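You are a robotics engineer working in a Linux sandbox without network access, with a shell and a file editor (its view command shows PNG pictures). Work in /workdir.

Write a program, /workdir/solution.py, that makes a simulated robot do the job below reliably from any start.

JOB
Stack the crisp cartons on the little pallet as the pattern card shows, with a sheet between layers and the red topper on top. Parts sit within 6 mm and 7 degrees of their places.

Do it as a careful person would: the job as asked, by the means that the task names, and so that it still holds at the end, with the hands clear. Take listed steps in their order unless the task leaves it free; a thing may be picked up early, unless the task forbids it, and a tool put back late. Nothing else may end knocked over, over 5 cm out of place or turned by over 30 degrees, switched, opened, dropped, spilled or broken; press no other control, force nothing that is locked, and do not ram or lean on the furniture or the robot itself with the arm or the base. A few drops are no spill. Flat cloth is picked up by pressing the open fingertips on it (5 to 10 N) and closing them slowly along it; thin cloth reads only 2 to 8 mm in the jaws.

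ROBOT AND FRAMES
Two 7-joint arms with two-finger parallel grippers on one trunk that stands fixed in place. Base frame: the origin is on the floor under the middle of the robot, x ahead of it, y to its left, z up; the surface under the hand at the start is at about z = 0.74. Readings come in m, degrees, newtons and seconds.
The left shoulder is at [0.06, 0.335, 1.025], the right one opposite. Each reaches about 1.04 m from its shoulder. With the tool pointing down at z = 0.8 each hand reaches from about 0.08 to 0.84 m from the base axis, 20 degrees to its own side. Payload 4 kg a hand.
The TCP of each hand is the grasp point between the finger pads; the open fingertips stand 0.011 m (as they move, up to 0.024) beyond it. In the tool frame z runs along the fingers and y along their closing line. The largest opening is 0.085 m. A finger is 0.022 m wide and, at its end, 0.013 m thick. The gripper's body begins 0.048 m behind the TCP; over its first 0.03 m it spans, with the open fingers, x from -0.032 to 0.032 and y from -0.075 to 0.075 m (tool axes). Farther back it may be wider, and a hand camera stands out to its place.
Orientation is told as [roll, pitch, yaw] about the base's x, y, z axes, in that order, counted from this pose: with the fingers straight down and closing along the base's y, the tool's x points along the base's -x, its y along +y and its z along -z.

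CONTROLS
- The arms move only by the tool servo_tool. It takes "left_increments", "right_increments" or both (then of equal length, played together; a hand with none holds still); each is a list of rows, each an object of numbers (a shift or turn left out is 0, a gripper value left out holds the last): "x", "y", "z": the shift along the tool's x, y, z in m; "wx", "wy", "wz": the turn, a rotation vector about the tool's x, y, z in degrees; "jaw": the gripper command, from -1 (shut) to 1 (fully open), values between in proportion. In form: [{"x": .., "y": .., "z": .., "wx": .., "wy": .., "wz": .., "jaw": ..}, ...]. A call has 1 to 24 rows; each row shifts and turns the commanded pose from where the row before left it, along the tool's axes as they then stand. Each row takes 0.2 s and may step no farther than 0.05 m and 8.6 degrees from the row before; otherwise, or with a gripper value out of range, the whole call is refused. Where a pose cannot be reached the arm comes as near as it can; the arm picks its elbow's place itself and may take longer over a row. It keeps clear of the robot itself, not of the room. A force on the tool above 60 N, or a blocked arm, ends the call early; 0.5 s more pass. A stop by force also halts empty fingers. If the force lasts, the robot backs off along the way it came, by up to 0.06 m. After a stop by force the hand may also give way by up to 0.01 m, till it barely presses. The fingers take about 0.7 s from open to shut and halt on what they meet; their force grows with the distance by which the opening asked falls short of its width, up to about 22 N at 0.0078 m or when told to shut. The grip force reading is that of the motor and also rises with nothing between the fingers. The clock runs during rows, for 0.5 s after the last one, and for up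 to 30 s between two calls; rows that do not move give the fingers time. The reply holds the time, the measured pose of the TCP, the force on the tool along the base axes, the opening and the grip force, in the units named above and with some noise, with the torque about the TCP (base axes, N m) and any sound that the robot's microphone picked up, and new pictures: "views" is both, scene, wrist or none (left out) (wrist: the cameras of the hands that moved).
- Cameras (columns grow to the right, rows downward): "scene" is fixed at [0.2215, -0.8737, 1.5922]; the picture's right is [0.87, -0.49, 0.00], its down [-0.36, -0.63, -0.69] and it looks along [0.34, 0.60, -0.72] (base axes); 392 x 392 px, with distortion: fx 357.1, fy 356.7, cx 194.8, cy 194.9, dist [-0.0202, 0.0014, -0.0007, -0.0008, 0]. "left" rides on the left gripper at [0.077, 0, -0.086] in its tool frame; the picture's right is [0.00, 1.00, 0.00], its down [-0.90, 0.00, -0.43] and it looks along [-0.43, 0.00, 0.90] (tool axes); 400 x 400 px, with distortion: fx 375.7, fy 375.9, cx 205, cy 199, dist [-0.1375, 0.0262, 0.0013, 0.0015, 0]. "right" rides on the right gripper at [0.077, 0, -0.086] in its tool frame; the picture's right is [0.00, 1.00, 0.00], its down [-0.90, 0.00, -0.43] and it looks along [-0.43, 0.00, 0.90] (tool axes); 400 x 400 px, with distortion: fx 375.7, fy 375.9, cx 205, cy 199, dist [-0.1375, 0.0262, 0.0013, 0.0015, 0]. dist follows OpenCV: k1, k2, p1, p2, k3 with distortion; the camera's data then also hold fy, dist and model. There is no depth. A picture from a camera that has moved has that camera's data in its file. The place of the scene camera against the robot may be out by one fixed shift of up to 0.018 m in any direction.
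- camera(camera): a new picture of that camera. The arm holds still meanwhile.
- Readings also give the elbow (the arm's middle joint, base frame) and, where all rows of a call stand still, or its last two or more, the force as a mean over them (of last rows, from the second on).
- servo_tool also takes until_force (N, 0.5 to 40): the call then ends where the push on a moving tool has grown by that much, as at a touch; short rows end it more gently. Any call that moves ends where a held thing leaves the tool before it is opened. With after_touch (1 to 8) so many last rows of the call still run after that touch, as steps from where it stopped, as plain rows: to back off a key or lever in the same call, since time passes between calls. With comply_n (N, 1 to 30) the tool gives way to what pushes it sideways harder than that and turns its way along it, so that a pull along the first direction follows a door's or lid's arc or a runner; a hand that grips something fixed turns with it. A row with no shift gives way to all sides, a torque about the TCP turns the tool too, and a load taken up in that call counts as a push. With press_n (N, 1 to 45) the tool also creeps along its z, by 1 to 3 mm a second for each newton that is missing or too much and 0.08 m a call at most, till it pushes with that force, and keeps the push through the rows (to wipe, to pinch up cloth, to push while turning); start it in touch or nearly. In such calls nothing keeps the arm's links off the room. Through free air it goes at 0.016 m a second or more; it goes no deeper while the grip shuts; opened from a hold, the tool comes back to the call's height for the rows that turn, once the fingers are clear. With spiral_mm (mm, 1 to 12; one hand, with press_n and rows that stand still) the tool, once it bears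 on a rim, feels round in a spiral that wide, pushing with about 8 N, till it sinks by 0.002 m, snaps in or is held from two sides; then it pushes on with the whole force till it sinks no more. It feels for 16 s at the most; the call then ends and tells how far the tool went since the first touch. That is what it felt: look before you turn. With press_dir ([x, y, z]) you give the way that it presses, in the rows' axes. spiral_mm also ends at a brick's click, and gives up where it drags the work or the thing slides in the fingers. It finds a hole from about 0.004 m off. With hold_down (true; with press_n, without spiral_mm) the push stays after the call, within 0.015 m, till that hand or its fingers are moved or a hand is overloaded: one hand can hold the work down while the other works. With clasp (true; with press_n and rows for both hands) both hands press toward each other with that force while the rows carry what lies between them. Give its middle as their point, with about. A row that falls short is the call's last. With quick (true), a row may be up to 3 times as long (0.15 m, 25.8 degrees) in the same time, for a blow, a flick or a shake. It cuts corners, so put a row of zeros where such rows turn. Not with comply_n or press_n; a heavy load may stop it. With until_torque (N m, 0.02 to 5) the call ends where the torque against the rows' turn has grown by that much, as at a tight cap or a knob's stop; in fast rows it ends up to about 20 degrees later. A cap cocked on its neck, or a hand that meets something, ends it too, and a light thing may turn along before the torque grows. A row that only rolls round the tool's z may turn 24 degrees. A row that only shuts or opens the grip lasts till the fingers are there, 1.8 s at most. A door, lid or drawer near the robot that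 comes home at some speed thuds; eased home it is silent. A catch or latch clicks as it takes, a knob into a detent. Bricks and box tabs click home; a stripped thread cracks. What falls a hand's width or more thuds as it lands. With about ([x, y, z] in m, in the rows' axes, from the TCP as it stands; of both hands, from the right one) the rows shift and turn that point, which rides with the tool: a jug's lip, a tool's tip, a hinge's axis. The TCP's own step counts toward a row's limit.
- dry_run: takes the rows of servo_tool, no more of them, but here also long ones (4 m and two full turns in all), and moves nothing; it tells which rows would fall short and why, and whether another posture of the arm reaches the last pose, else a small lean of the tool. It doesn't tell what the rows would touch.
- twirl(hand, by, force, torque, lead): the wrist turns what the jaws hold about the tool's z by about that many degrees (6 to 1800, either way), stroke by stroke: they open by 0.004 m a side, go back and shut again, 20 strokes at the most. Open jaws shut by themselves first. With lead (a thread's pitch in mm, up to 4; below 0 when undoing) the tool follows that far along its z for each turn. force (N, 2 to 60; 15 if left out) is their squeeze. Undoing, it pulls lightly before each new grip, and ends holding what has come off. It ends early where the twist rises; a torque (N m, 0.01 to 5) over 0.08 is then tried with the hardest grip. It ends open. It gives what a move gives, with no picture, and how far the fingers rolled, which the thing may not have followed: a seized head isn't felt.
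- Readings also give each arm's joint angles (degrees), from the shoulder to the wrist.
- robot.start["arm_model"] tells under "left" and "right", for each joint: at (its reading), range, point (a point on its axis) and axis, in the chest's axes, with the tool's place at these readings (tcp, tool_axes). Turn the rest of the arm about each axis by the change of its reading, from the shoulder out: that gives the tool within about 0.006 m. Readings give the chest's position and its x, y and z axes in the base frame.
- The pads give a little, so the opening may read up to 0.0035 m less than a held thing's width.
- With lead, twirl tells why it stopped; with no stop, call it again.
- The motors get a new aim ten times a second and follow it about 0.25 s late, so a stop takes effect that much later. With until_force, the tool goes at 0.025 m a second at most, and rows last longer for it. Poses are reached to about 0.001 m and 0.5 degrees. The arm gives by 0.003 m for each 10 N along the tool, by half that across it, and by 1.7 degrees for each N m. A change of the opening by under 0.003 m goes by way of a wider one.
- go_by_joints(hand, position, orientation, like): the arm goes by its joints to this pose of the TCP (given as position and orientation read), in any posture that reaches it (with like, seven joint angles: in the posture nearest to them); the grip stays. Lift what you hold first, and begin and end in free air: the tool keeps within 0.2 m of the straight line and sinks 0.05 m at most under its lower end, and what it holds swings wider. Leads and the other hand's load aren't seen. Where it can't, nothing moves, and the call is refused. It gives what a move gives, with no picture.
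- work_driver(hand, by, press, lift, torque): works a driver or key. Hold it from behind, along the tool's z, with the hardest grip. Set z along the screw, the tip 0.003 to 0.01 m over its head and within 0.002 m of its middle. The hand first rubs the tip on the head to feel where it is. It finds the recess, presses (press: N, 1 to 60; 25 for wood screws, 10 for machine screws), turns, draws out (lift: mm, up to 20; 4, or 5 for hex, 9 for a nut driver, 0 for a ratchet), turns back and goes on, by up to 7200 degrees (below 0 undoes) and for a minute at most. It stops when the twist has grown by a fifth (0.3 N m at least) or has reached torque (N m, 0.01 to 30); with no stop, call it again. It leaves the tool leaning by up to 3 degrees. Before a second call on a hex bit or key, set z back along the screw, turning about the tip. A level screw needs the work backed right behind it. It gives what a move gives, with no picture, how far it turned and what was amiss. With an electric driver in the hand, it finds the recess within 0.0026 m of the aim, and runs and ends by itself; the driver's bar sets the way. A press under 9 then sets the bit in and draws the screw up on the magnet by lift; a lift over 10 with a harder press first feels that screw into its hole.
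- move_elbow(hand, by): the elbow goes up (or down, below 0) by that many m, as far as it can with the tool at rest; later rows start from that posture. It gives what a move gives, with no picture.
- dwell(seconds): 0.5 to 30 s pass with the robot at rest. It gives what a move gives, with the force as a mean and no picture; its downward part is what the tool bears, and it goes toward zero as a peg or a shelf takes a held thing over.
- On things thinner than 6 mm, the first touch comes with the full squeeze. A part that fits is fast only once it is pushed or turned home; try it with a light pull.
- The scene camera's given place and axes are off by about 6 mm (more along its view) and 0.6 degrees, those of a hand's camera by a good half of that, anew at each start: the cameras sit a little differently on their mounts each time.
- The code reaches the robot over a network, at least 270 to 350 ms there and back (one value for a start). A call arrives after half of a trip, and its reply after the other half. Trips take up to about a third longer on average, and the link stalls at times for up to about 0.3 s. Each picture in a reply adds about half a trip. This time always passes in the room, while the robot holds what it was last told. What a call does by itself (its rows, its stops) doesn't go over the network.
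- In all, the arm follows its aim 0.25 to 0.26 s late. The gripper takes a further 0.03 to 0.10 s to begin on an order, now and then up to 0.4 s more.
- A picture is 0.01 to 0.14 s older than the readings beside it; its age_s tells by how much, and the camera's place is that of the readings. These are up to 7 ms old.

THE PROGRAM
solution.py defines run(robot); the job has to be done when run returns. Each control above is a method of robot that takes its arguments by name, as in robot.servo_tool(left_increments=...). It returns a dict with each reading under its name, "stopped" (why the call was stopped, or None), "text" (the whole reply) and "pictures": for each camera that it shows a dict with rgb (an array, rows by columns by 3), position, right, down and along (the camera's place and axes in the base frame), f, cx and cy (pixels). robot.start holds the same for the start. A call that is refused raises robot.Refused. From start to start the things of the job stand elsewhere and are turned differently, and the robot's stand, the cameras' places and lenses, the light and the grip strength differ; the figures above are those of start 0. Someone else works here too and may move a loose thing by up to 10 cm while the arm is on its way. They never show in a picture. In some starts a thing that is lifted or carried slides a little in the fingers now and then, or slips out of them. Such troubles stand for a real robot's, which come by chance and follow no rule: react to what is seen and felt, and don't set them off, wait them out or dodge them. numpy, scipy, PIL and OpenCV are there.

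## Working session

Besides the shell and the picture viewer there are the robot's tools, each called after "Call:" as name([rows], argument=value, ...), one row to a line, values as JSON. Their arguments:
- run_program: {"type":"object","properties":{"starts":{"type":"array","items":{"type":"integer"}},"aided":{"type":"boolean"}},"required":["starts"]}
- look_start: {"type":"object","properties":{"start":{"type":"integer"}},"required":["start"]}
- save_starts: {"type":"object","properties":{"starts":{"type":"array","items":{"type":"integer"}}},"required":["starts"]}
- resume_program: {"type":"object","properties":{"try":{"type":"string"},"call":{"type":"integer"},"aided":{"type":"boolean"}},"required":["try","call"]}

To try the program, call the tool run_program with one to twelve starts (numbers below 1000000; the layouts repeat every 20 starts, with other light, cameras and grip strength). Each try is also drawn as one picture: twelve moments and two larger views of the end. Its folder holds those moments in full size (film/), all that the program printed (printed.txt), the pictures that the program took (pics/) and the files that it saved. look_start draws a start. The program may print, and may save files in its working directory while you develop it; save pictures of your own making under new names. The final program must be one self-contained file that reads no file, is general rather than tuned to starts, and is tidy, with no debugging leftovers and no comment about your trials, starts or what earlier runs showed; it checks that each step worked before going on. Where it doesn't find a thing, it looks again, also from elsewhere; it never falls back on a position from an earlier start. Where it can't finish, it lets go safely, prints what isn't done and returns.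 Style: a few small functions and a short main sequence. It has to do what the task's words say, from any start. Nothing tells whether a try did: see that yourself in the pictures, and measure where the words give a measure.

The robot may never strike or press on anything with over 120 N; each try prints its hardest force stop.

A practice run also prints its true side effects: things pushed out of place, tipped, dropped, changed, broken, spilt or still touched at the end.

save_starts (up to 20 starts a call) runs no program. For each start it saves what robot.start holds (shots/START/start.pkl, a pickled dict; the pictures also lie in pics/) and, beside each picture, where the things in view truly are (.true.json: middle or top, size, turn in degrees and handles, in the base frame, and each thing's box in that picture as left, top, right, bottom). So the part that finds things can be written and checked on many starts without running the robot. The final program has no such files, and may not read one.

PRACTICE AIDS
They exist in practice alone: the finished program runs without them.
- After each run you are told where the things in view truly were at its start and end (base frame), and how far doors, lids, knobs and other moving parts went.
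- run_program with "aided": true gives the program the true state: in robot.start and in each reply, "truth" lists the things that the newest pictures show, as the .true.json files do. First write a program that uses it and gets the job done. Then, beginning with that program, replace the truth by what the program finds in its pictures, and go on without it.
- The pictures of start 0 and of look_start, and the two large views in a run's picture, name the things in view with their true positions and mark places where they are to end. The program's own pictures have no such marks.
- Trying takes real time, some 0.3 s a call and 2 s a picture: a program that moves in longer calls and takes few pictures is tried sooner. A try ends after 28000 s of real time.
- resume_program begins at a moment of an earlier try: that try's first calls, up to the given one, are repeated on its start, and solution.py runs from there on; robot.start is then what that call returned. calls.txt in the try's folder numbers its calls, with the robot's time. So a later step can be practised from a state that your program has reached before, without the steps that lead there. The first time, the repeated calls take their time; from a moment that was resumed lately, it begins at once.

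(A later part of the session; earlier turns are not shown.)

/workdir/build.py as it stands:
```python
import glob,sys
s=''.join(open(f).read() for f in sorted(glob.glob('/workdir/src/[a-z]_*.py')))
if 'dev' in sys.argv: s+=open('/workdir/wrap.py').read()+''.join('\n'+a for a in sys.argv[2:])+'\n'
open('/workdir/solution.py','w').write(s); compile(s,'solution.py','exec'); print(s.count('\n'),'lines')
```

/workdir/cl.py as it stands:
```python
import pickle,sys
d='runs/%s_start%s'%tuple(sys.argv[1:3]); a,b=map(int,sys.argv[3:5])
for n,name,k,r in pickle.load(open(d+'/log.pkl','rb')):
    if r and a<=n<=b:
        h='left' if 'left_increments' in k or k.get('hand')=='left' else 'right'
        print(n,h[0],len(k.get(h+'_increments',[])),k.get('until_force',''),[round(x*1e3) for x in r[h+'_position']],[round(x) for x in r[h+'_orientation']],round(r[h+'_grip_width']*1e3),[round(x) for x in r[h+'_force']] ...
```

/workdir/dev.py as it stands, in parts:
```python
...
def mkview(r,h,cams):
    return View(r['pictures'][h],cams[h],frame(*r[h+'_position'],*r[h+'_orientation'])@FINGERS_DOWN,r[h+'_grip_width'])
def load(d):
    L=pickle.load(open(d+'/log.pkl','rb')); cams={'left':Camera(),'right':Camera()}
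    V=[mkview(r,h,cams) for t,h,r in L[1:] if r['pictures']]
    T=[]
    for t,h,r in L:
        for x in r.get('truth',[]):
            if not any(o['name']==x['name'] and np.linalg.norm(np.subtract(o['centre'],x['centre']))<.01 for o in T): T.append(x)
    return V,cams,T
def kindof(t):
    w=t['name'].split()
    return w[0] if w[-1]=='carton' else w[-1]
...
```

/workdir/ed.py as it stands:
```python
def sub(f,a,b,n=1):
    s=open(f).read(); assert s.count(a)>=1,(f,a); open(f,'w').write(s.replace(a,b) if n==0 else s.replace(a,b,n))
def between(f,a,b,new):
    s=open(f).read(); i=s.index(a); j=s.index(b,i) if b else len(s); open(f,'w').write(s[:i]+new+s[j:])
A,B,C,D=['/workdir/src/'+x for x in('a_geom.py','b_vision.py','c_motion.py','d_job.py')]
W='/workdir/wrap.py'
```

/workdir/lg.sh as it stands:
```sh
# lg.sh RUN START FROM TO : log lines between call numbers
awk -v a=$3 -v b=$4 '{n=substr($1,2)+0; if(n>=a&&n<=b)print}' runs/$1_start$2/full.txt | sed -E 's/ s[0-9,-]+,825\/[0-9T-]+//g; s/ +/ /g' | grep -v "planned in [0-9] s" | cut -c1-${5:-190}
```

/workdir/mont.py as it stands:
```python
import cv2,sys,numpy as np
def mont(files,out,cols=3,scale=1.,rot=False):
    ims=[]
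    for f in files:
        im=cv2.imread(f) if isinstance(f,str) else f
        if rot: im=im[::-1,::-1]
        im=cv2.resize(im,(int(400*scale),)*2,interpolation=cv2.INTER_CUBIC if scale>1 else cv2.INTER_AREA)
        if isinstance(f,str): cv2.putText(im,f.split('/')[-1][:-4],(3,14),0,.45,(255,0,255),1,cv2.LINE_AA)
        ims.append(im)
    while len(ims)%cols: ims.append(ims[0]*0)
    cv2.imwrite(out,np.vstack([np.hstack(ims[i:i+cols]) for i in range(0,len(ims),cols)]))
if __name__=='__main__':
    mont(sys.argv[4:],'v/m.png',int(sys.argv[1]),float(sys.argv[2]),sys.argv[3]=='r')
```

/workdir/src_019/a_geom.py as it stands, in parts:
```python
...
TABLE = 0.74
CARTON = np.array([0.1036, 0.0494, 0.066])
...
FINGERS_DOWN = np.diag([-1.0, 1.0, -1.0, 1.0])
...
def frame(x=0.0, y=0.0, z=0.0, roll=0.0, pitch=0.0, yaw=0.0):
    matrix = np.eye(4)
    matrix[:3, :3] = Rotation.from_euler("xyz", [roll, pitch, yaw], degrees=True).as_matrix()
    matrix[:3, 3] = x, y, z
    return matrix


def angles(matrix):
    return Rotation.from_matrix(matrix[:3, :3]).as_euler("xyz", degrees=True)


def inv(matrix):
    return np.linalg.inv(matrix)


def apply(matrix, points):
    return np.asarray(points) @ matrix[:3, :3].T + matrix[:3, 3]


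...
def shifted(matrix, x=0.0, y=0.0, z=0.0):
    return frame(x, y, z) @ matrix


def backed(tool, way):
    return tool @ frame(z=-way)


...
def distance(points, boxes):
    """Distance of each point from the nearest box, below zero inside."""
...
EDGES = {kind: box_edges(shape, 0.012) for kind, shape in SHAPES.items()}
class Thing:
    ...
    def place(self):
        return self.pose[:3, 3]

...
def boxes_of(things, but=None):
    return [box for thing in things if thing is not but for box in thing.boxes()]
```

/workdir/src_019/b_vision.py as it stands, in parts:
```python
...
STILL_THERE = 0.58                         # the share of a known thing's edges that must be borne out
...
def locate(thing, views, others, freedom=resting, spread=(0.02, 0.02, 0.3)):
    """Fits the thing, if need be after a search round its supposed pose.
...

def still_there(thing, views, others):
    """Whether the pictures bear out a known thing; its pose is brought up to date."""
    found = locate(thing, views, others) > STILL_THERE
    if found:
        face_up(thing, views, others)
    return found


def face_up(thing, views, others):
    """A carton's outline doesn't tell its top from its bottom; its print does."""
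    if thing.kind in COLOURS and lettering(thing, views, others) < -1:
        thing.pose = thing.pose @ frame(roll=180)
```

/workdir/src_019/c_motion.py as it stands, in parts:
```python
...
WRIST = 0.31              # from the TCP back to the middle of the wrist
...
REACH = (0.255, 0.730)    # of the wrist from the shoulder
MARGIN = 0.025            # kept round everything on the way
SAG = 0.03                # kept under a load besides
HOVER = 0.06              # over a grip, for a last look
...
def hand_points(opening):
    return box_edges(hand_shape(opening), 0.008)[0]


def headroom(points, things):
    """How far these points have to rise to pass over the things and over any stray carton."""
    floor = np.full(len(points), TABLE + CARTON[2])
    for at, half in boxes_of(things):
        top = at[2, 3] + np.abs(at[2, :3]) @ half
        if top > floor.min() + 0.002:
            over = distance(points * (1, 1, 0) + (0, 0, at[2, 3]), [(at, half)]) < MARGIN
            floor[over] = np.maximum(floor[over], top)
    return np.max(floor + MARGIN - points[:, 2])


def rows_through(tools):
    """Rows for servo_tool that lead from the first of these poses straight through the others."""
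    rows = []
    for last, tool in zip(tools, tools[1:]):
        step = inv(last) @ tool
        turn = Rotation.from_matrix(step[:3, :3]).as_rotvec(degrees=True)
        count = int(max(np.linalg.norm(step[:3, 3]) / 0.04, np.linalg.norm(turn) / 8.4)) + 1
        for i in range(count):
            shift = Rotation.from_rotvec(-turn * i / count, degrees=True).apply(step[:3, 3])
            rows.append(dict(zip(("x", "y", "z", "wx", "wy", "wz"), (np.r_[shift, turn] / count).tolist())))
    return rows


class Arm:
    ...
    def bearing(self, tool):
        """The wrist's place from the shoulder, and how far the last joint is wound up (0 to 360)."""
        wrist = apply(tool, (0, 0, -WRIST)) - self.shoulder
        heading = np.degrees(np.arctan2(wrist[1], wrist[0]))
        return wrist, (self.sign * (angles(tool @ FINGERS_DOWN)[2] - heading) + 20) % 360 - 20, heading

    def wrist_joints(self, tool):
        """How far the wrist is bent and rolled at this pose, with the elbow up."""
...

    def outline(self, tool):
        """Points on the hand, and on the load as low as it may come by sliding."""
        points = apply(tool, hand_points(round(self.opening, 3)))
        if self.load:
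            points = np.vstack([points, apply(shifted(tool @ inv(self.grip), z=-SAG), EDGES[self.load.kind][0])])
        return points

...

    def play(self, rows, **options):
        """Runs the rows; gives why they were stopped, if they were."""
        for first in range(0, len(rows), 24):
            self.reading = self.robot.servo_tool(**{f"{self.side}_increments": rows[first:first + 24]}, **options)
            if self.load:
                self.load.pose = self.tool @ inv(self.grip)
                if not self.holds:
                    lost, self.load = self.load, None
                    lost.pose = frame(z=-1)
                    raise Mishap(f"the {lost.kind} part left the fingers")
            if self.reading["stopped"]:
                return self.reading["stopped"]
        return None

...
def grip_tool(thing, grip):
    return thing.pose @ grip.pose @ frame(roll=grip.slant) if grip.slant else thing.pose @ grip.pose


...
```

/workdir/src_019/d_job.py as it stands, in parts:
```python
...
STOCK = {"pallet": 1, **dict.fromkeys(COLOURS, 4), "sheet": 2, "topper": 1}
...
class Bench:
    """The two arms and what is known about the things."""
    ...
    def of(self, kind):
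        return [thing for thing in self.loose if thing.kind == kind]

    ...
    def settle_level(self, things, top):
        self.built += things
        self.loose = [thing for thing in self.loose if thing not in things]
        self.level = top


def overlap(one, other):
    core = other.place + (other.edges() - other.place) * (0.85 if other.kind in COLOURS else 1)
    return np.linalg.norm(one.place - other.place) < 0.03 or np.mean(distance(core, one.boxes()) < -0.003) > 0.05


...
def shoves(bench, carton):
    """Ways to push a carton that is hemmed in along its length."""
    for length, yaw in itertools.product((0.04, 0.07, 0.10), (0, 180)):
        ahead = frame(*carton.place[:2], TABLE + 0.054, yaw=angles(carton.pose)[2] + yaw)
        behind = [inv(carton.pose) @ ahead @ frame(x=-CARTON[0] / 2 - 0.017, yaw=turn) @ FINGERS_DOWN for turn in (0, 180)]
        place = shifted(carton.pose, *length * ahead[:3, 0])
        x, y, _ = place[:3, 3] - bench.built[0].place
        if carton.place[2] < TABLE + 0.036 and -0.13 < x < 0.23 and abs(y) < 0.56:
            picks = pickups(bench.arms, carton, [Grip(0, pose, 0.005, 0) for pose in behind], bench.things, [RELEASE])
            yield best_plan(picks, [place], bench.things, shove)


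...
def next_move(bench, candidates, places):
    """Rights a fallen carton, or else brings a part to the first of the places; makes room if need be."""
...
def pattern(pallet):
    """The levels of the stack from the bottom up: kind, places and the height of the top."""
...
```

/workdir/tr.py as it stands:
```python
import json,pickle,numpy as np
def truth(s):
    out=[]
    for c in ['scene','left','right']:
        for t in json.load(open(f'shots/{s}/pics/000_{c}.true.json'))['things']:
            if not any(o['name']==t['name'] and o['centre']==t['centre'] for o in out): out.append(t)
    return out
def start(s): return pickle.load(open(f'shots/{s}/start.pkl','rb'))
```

```bash
cd /workdir && ./lg.sh 019 741 100 520 260 | grep -v "gripped\|held\|sits\|follow"; cat t35.py | head -60
```

```text
[100 295s] locate orange resting 1.00 moved [-0.4 -0.2 0. ] [ 0. 0. -0.5] err [ 0.1 -1.4 0. -0.4 0. ]
[100 295s] pick orange right cost 0.0 [589.2 8.5 773. ] -> [ 342.6 -103.8 805. ] stack grip 0.0 0 [ 0. 0. -87.3] [ 0. 0. -179.9] 0.0744
[105 312s] locate orange resting 1.00 moved [ 1.5 -0.6 0. ] [0. 0. 0.3] err [ 0.7 1. 0. -0. 0. ]
[114 325s] !! test drop in row 12
[115 330s] Looking again: the orange part left the fingers
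[143 400s] update: missing {} o424,-130,805/89 o287,18,772/82 o362,-359,773/90 g452,94,773/94 g525,202,772/81 g291,-531,773/103 g275,212,773/77 b365,181,773/96 b284,-356,772/78 b384,-532,772/85 b363,44,773/89 t548,-431,739/81 o434,-16,799/19T67 
[143 400s] planned in 20 s
[143 400s] pick orange left cost 8.0 [434.7 -16.4 799.6] -> [550.2 41.5 791.8] set_aside grip 0.7 0 [-55. -22.7 94.8] [ 0. 0. 180.] 0.0574
[147 442s] locate orange resting 0.84 moved [-3.2 1.1 -2.2] [-0.2 -0.3 0.2] err [-3.4 -3.1 0.6 0.4 67. ]
[167 477s] locate orange resting 0.96 moved [ 0. -0.2 5.1] [ 0.5 0. -0. ] err [ -0.9 -1.4 -0.2 -89. 90. ]
[167 477s] pick orange left cost 10.8 [545.1 41.6 791.8] -> [550.2 41.5 773. ] set_aside grip 2.0 0 [ 0. -45. -0.5] [-0. 45. 90.] 0.0744
[171 491s] locate orange resting 1.00 moved [ 0. -0.4 1.2] [ 0.5 0. -0. ] err [ -2.2 -1. -0.2 -89. 90. ]
[191 525s] locate orange resting 1.00 moved [-1.3 -0.3 0. ] [ 0. 0. -0.] err [-0.2 0.8 0. -0. 0. ]
[191 525s] pick orange right cost 0.1 [549.8 42.8 773. ] -> [ 342.6 -103.8 805. ] stack grip 0.0 0 [ 0. 0. -90.] [ 0. 0. -179.9] 0.0744
[195 540s] locate orange resting 1.00 moved [-0.2 0.7 0. ] [ 0. 0. -0.] err [ 0.5 1. 0. -0. 0. ]
[204 552s] !! test drop in row 7
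[205 556s] !! right None thud [0.4451, -0.0263, 0.9483] 0.0454
[205 556s] Looking again: the orange part left the fingers
[234 629s] update: missing {} o424,-130,805/89 o287,18,772/82 o362,-359,773/90 g452,94,773/94 g525,202,772/81 g291,-531,773/103 g275,212,773/77 b365,181,773/96 b284,-356,772/78 b384,-532,772/85 b363,45,773/89 t548,-431,739/81 o499,9,773/56 
[234 629s] pick orange right cost 0.8 [ 362.6 -359.9 773. ] -> [ 342.6 -103.8 805. ] stack grip 0.7 0 [ 0. 0. 90.8] [ 0. 0. -179.9] 0.0664
[237 653s] locate orange resting 1.00 moved [ 0. -0.1 0. ] [ 0. 0. -0.1] err [ 0.7 1.1 0. -0.3 0. ]
[243 663s] !! test drop in row 4
[244 666s] !! right None thud [0.3827, -0.314, 0.9154] 0.0453
[244 666s] Looking again: the orange part left the fingers
[272 736s] update: missing {} o425,-130,805/89 o287,18,772/82 g452,94,773/94 g525,202,772/81 g291,-531,773/103 g275,212,773/77 b365,181,773/96 b280,-355,772/80 b384,-532,772/85 b363,44,773/90 t548,-431,739/81 o499,9,773/56 o332,-362,772/79 
[272 736s] pick orange right cost 1.1 [499.2 9.4 773. ] -> [ 342.6 -103.8 805. ] stack grip 0.7 0 [ 0. 0. -123.7] [ 0. 0. -179.9] 0.0664
[276 765s] locate orange resting 0.96 moved [0.9 1. 0. ] [ 0. 0. -0.1] err [-0.2 0.6 0. 0.3 0. ]
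[299 804s] locate orange resting 1.00 moved [0.1 0.7 0. ] [ 0. 0. -0.4] err [-0.3 0.9 0. -0.3 0. ]
[299 804s] pick orange left cost 1.2 [287.6 18.2 773. ] -> [ 315.4 -186.1 805. ] stack grip 0.0 0 [ 0. 0. 82.2] [ 0. 0. 90.1] 0.061399999999999996
[303 819s] locate orange resting 1.00 moved [-0.2 0.3 0. ] [0. 0. 0.1] err [ 0.3 -1. -0. 0.3 0. ]
[328 859s] locate orange resting 1.00 moved [ 0.3 -0.3 0. ] [ 0. 0. -0.1] err [-0.3 -0.9 0. 0. 0. ]
[328 859s] planned in 26 s
[328 859s] shove orange right [ 332.9 -362.1 773. ] -> [ 346.1 -293.3 773. ]
[349 930s] locate orange resting 0.78 moved [-17.3 -0.3 0. ] [0. 0. 0.3] err [ 2.1 8.6 -0. 0.4 0. ]
[349 930s] pick orange right cost 2.3 [ 343.1 -310.4 773. ] -> [ 397.8 -213.3 805. ] stack grip 0.7 0 [ 0. 0. 79.4] [ 0. 0. -179.9] 0.085
[351 936s] locate orange resting 1.00 moved [-7.8 0.2 0. ] [0. 0. 0.1] err [ 0.5 1. -0. 0.6 0. ]
[355 942s] Looking again: the fingers landed on something at the orange part
[382 1010s] update: missing {} o424,-130,805/89 o316,-183,805/89 g452,94,773/94 g525,202,772/81 g291,-531,773/103 g275,213,773/76 b365,181,773/96 b281,-334,772/87 b384,-532,772/85 b363,45,773/90 t548,-431,739/81 o343,-103,805/1 o341,-317,772/79 
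[382 1010s] pick orange right cost 3.9 [ 341.5 -317.9 773. ] -> [ 370.2 -358.5 773. ] set_aside grip 2.0 0 [ 0. 0. -100.5] [ 0. 0. 90.] 0.085
[385 1030s] locate orange resting 0.98 moved [-0.5 -0.3 0. ] [0. 0. 0.] err [ 0.7 0.6 -0. 0.6 0. ]
[389 1036s] Looking again: the fingers landed on something at the orange part
[416 1103s] update: missing {} o424,-130,805/89 o316,-183,805/89 g452,94,773/94 g525,202,772/81 g291,-531,773/103 g275,212,773/77 b365,181,773/96 b282,-312,772/87 b384,-532,772/85 b363,45,773/90 t548,-431,739/81 o343,-104,805/0 o341,-317,772/79 
[416 1103s] planned in 27 s
[416 1103s] Looking again: no way was found to bring a orange part
[443 1203s] update: missing {} o424,-130,805/89 o316,-183,805/89 g452,94,773/94 g525,202,772/81 g291,-531,773/103 g275,213,773/77 b365,181,773/96 b282,-311,772/87 b384,-532,772/85 b363,45,773/90 t548,-431,739/81 o343,-104,805/0 o341,-317,772/79 
[443 1203s] planned in 26 s
[443 1203s] Looking again: no way was found to bring a orange part
[443 1203s] Not done: development cap
# states rebuilt from the 'update' lines of full.txt
from t29 import *
import re
def from_line(line,pallet,built=()):
    b=bench(); b.built=[Thing('pallet',frame(*pallet,.772,yaw=90)),Thing('rack',frame(pallet[0]+.175,pallet[1],.74,yaw=90))]; b.level=.772
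    for k,x,y,z,a,t in re.findall(r'\b([ogbst])(-?\d+),(-?\d+),(-?\d+)/(-?\d+)(?:T(\d+))?',line):
        kind={'o':'orange','g':'green','b':'blue','s':'sheet','t':'topper'}[k]
        z=float(z)/1e3
        if abs(z-.7725)<.001: z=.773
        b.loose.append(Thing(kind,frame(float(x)/1e3,float(y)/1e3,z,roll=float(t or 0),yaw=float(a))))
    return b
def plot(b,extra=(),out='v/m.png'):
    im=np.full((900,560,3),255,np.uint8); col={'orange':(0,140,255),'green':(0,160,0),'blue':(255,80,0),'sheet':(60,100,150),'topper':(0,0,255)}
    f=lambda P:np.int32(np.c_[(P[:,0]-.15)*900,(0.35-P[:,1])*900])
    for t in b.things:
        for at,h in t.boxes():
            cv2.polylines(im,[cv2.convexHull(f(apply(at,np.array(list(itertools.product((-1,1),repeat=3)))*h)))],True,col.get(t.kind,(90,90,90)),1,cv2.LINE_AA)
    for at,h in extra: cv2.polylines(im,[cv2.convexHull(f(apply(at,np.array(list(itertools.product((-1,1),repeat=3)))*h)))],True,(255,0,255),1,cv2.LINE_AA)
    cv2.imwrite(out,im); return im
if __name__=='__main__':
    L=[l for l in open('runs/017_start727/full.txt') if 'update' in l][3]
    b=from_line(L,(.42,-.21)); plot(b)
    o=b.loose[-1]
    for t in (o,b.of('blue')[1]):
        P=pickups(b.arms,t,grips(t.kind,False),b.things)
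        print(t.kind,len(P),[(p.arm.side,round(p.cost,1),(p.grip.pose[:3,3]*1e3).round(),p.opening,angles(grip_tool(t,p.grip)@FINGERS_DOWN).round()) for p in sorted(P,key=lambda p:p.cost)[:6]])
    for g in grips('orange',False):
        T=grip_tool(o,g)
        if abs(g.pose[0,3])>.03 and g.pose[2,3]>.02 and T[2,2]<-.6: print((g.pose[:3,3]*1e3).round(),angles(T@FINGERS_DOWN).round(),[round(1e3*hand_room(T,g.width+p,b.things),1) for p in PLAYS[:4]],[round(a.strain(T),1) for a in b.arms])
```

```bash
cd /workdir && python3 - <<'E'
import pickle
last=None
for n,name,k,r in pickle.load(open('runs/019_start741/log.pkl','rb')):
    if r and 240<=n<=420 and r.get('truth') and r.get('pictures'):
        s=sorted((t['name'][0],round(t['centre'][0]*1e3),round(t['centre'][1]*1e3),round(t['centre'][2]*1e3),round(t['yaw'])) for t in r['truth'] if 'carton' in t['name'] and -.4<t['centre'][1]<-.27)
        if len(s)>1 and s!=last: print(n,s); last=s
E
python3 cl.py 019 741 329 349
```

```text
243 [('b', 284, -358, 773, -101), ('o', 362, -361, 773, -90)]
248 [('b', 280, -356, 773, -100), ('o', 332, -363, 773, -101)]
346 [('b', 283, -314, 773, -93), ('o', 341, -319, 773, -101)]
392 [('b', 282, -314, 773, -92), ('o', 341, -319, 773, -101)]
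329 l 22  [542, 387, 1034] [0, 0, 132] 85 [-1, 0, 0] J [-30, 30, -39, 76, 18, 81, 40]   
330 l 9  [424, 602, 1080] [0, 0, 150] 85 [0, 0, 1] J [-58, 23, -33, 76, 12, 85, 56]   
331 r 18  [321, -432, 856] [0, 0, 79] 85 [1, -1, -1] J [3, 16, 29, 133, -13, 34, -64]   
332 r 2  [321, -432, 856] [0, 0, 79] 15 [0, 0, 1] J [3, 16, 29, 133, -14, 34, -64]   
333 r 1  [321, -431, 836] [0, 0, 79] 15 [0, 0, 1] J [0, 19, 26, 135, -18, 29, -60]   
334 r 1  [320, -428, 835] [0, 0, 79] 15 [0, -1, 0] J [0, 19, 26, 135, -18, 28, -60]   
335 r 1  [319, -429, 835] [0, 0, 80] 15 [1, 0, 0] J [0, 19, 26, 135, -18, 29, -60]   
336 r 1  [320, -430, 835] [0, 0, 79] 15 [1, 0, 0] J [0, 20, 26, 135, -18, 29, -60]   
337 r 1 2 [318, -429, 815] [0, 0, 79] 15 [1, 1, 1] J [-3, 22, 23, 137, -22, 24, -56]   
338 r 1 2 [320, -430, 794] [0, 0, 79] 15 [0, 0, 0] J [-6, 26, 19, 137, -25, 19, -53]   
339 r 1 3 [327, -396, 793] [0, 0, 79] 15 [0, 0, 0] J [0, 26, 19, 138, -27, 19, -58]   
340 r 1 3 [329, -381, 793] [0, 0, 79] 15 [1, 0, 0] J [4, 26, 20, 138, -28, 19, -61] stopped in row 1 (right hand): the force  
341 r 1  [328, -389, 793] [0, 0, 79] 15 [0, 0, -1] J [2, 26, 19, 138, -27, 19, -60]   
342 r 2  [328, -389, 844] [0, 0, 79] 15 [0, 0, -1] J [11, 18, 30, 135, -18, 31, -68]   
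343 r 2  [329, -389, 844] [0, 0, 79] 85 [0, 0, 0] J [11, 18, 30, 135, -18, 31, -68]   
344 r 22  [348, -270, 980] [0, 0, -114] 85 [-1, 0, -1] J [14, 3, 2, 117, 0, 60, 55]   
345 r 3  [346, -254, 993] [0, 0, -90] 85 [1, -1, 0] J [14, 2, 0, 115, 0, 63, 76]   
346 r 2  [346, -255, 993] [0, 0, -90] 85 [-1, 1, 0] J [14, 2, 0, 115, 0, 63, 76]   
347 r 22  [347, -328, 995] [0, 0, 105] 85 [-1, 0, 0] J [8, 1, 8, 116, 0, 63, -75]   
348 r 2  [346, -333, 993] [0, 0, 90] 85 [1, -1, 0] J [8, 1, 9, 116, 0, 63, -89]   
349 r 2  [346, -332, 993] [0, 0, 90] 85 [0, 0, -1] J [8, 1, 9, 116, 0, 63, -89]   
```

```bash
cd /workdir && python3 - <<'E'
from ed import *
between(C,'def headroom(','def rows_through','''def headroom(points, things, margin):
    """How far these points have to rise to pass over the things and over any stray carton."""
    floor = np.full(len(points), TABLE + CARTON[2])
    for at, half in boxes_of(things):
        top = at[2, 3] + np.abs(at[2, :3]) @ half
        if top > floor.min() + 0.002:
            over = distance(points * (1, 1, 0) + (0, 0, at[2, 3]), [(at, half)]) < margin
            floor[over] = np.maximum(floor[over], top)
    return np.max(floor + margin - points[:, 2])


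''')
between(C,'    def outline(self, tool):','    def play(self','''    def outline(self, tool, sag):
        """Points on the hand, and on the load as low as it may come by sliding."""
        points = apply(tool, hand_points(round(self.opening, 3)))
        if self.load:
            points = np.vstack([points, apply(shifted(tool @ inv(self.grip), z=-sag), EDGES[self.load.kind][0])])
        return points

    def within_reach(self, tool):
        """The pose, drawn toward the shoulder if the arm is too short for it."""
        x, y, z = apply(tool, (0, 0, -WRIST)) - self.shoulder
        excess = max(0, 1 - np.sqrt((REACH[1] ** 2 - z * z) / (x * x + y * y)))
        return shifted(tool, -excess * x, -excess * y)

    def swing(self, goal):
        """Poses that lead round the shoulder to the goal."""
        ends = []
        for tool in (self.tool, goal):
            x, y, _ = tool[:3, 3] - self.shoulder
            _, wind, heading = self.bearing(tool)
            ends.append(np.r_[np.hypot(x, y), np.arctan2(y, x), tool[2, 3],
                              angles(tool @ FINGERS_DOWN)[:2], heading + self.sign * wind])
        count = int(max(np.linalg.norm((goal - self.tool)[:3, 3]) / 0.028,
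                        np.linalg.norm((ends[1] - ends[0])[3:]) / 8)) + 2
        line, done = np.linspace(*ends, count), np.linspace(0, 1, count)[:, None]
        haste = max(1, abs(ends[1][5] - ends[0][5]) / 90)    # a long turn is made with the fingers down
        line[:, 3:5] = sum(end[3:5] * np.maximum(1 - haste * way, 0) for end, way in zip(ends, (done, 1 - done)))
        return [frame(*self.shoulder[:2] + radius * np.array([np.cos(swing), np.sin(swing)]), *rest) @ FINGERS_DOWN
                for radius, swing, *rest in line]

    def raised(self, tools, things, caution):
        """These poses, just high enough to clear everything, after a lift straight up."""
        needed = [tool[2, 3] + max(0, headroom(self.outline(tool, caution * SAG), things, caution * MARGIN))
                  for tool in tools]
        apart = np.abs(np.arange(len(tools)) - np.arange(len(tools))[:, None])
        heights = (needed - 0.025 * np.maximum(apart - 1, 0)).max(1)
        tools = [self.within_reach(shifted(tool, z=height - tool[2, 3])) for tool, height in zip(tools, heights)]
        return [shifted(self.tool, z=min(0.08, heights[0] - self.tool[2, 3])), *tools]

    def route(self, goal, things):
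        """The way to the goal, with as much to spare as the wrist allows."""
        routes = [self.raised(self.swing(goal), things, caution) for caution in (1, 0.5, 0.2)]
        return min(routes, key=lambda tools: max(self.wrist_joints(tool)[0] for tool in tools[1:]) > 115)

''')
between(B,'def still_there(','def face_up','''def still_there(thing, views, others):
    """Whether the pictures bear out a known thing; its pose is brought up to date."""
    for _ in range(3):
        before, share = thing.place, locate(thing, views, others)
        if share > 0.9 or np.linalg.norm(thing.place - before) < 0.008:
            break
    if share > STILL_THERE:
        face_up(thing, views, others)
    return share > STILL_THERE


''')
sub(D,'TABLE + 0.054, yaw','TABLE + 0.063, yaw')
E
python3 build.py; cat t3.py | head -60; cat t31.py | head -30
```

```text
1471 lines
# planner on true layouts
from dev import *
from tr import truth,start
np.set_printoptions(precision=2,suppress=True,linewidth=200)
class R: pass
def show(p):
    return '%s%s%.1f%s%s%s'%(p.thing.kind[0],p.arm.side[0].upper(),p.cost,'s'*int(abs(p.grip.cost)>0),'l'*int(grip_tool(p.thing,p.grip)[2,2]>-.99),{'stack':'','lay_sheet':''}.get(p.act.__name__,'-'+p.act.__name__))
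if __name__=='__main__':
  for s in (map(int,sys.argv[1:]) if sys.argv[1:] else range(20)):
    r=R(); r.start=start(s); b=Bench(r); t0=time.time()
    for t in truth(s):
        k=kindof(t)
        if k not in STOCK: continue
        x,y,z=t['centre']
        th=Thing(k,frame(x,y,{'pallet':.772,'topper':.74}.get(k,z),roll=90*(k=='sheet'),yaw=t['yaw']))
        if not any(overlap(th,o) for o in b.things): (b.built if k=='pallet' else b.loose).append(th)
    b.built.append(Thing('rack',frame(*b.built[0].place[:2]+(.175,0),.74,yaw=90)))
    out=[]
    for kind,places,top in pattern(frame(*b.built[0].place)):
        c=b.of(kind); done=[]
        places=places[:len(c)]
        while places:
            c.sort(key=lambda t:np.linalg.norm(t.place-places[0][:3,3]))
            p=next_move(b,c,places)
            out.append(show(p)+('(%d>%d)'%(angles(grip_tool(p.thing,p.grip)@FINGERS_DOWN)[2],angles(p.place@p.grip.pose@FINGERS_DOWN)[2]) if kind=='sheet' else ''))
            p.thing.pose=places[0] if kind=='sheet' else p.place
            if p.act in (stack,lay_sheet): c.remove(p.thing); done.append(p.thing); places=places[1:]
        b.settle_level(done,top)
    print(s,' '.join(out),'%.0fs'%(time.time()-t0),flush=True)
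from t29 import *
def state(d,i=-1):
    S=[k for n,name,k,r in pickle.load(open(d+'/log.pkl','rb')) if name=='state'][i]
    b=bench(); b.built=[Thing(*x) for x in S['built']]; b.loose=[Thing(*x) for x in S['loose']]; b.level=S['level']; return b
if __name__=='__main__':
  b=state('runs/016_start714'); f=b.of('sheet')[-1]; print(f.place,angles(f.pose),b.built[0].place,f.edges().max(0),f.edges().min(0))
  for arms in ([b.right],[b.left]):
    P=pickups(arms,f,grips('sheet',False),b.things)
    print(len(P),[(round(p.cost,1),p.grip.slant,angles(grip_tool(f,p.grip)@FINGERS_DOWN).round()) for p in sorted(P,key=lambda p:p.cost)[:6]])
```

```bash
cd /workdir && cat > t41.py <<'E'
# routes of all planned carries on the true layouts: pull-in and caution
from dev import *
from tr import truth,start
class R: pass
def put(arm,tool,opening):
    arm.reading=dict(arm.reading); arm.reading[arm.side+'_position']=tool[:3,3]; arm.reading[arm.side+'_orientation']=angles(tool@FINGERS_DOWN); arm.reading[arm.side+'_grip_width']=opening
def report(arm,goal,things,tag):
    rs=[arm.raised(arm.swing(goal),things,c) for c in (1,.5,.2)]
    bends=[max(arm.wrist_joints(t)[0] for t in r[1:]) for r in rs]
    pull=max(np.linalg.norm((a-b)[:2,3]) for a,b in zip(rs[0][1:],arm.swing(goal)))
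    if pull>.001 or bends[0]>112: return ' %s pull%d bend%s'%(tag,pull*1e3,[round(b) for b in bends])
    return ''
for s in range(int(sys.argv[1]),int(sys.argv[2])):
    r=R(); r.start=start(s); b=Bench(r); t0=time.time()
    for t in truth(s):
        k=kindof(t)
        if k not in STOCK: continue
        x,y,z=t['centre']
        th=Thing(k,frame(x,y,{'pallet':.772,'topper':.74}.get(k,z),roll=90*(k=='sheet'),yaw=t['yaw']))
        if not any(overlap(th,o) for o in b.things): (b.built if k=='pallet' else b.loose).append(th)
    b.built.append(Thing('rack',frame(*b.built[0].place[:2]+(.175,0),.74,yaw=90)))
    out=''
    for a in b.arms: put(a,a.home,.085)
    for kind,places,top in pattern(frame(*b.built[0].place)):
        c=b.of(kind); done=[]
        places=places[:len(c)]
        while places:
            c.sort(key=lambda t:np.linalg.norm(t.place-places[0][:3,3]))
            p=next_move(b,c,places); a=p.arm; o=b.left if a is b.right else b.right
            out+=report(o,o.home,b.things,'park'); put(o,o.home,.085)
            T=grip_tool(p.thing,p.grip)
            out+=report(a,backed(T,HOVER),b.things,kind[0]+'-go')
            put(a,T,p.grip.width); a.load,a.grip=p.thing,p.grip.pose
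            if kind!='sheet': out+=report(a,shifted(p.place@a.grip,z=.03),[t for t in b.things if t is not p.thing],kind[0]+'-carry')
            a.load=None; put(a,backed(p.place@a.grip,.07),.085)
            p.thing.pose=places[0] if kind=='sheet' else p.place
            if kind=='sheet': put(a,frame(*places[0][:3,3]+(0,.04,.17),yaw=90)@FINGERS_DOWN,.085)
            if p.act in (stack,lay_sheet): c.remove(p.thing); done.append(p.thing); places=places[1:]
        b.settle_level(done,top)
    print(s,out,flush=True)
E
export OMP_NUM_THREADS=1; nproc; for i in 0 5 10 15; do python3 t41.py $i $((i+5)) > v/o$i.txt 2>&1 & done; wait; cat v/o0.txt v/o5.txt v/o10.txt v/o15.txt
```

```text
1
0  o-carry pull9 bend[106, 86, 84]
1 
2 
3 
4 
5 
6 
7 
8  b-carry pull31 bend[107, 105, 103]
9 
10 
11 
12 
13 
14 
15  b-carry pull27 bend[107, 105, 103]
16 
17 
18  o-carry pull10 bend[106, 84, 81]
19 
```

```bash
cd /workdir && python3 build.py dev 'MAX_MISHAPS = 7' 'VIEW_CAP = 40' 'MAX_CLOCK = 3500' && cp -r src src_020
```

```text
1658 lines
```

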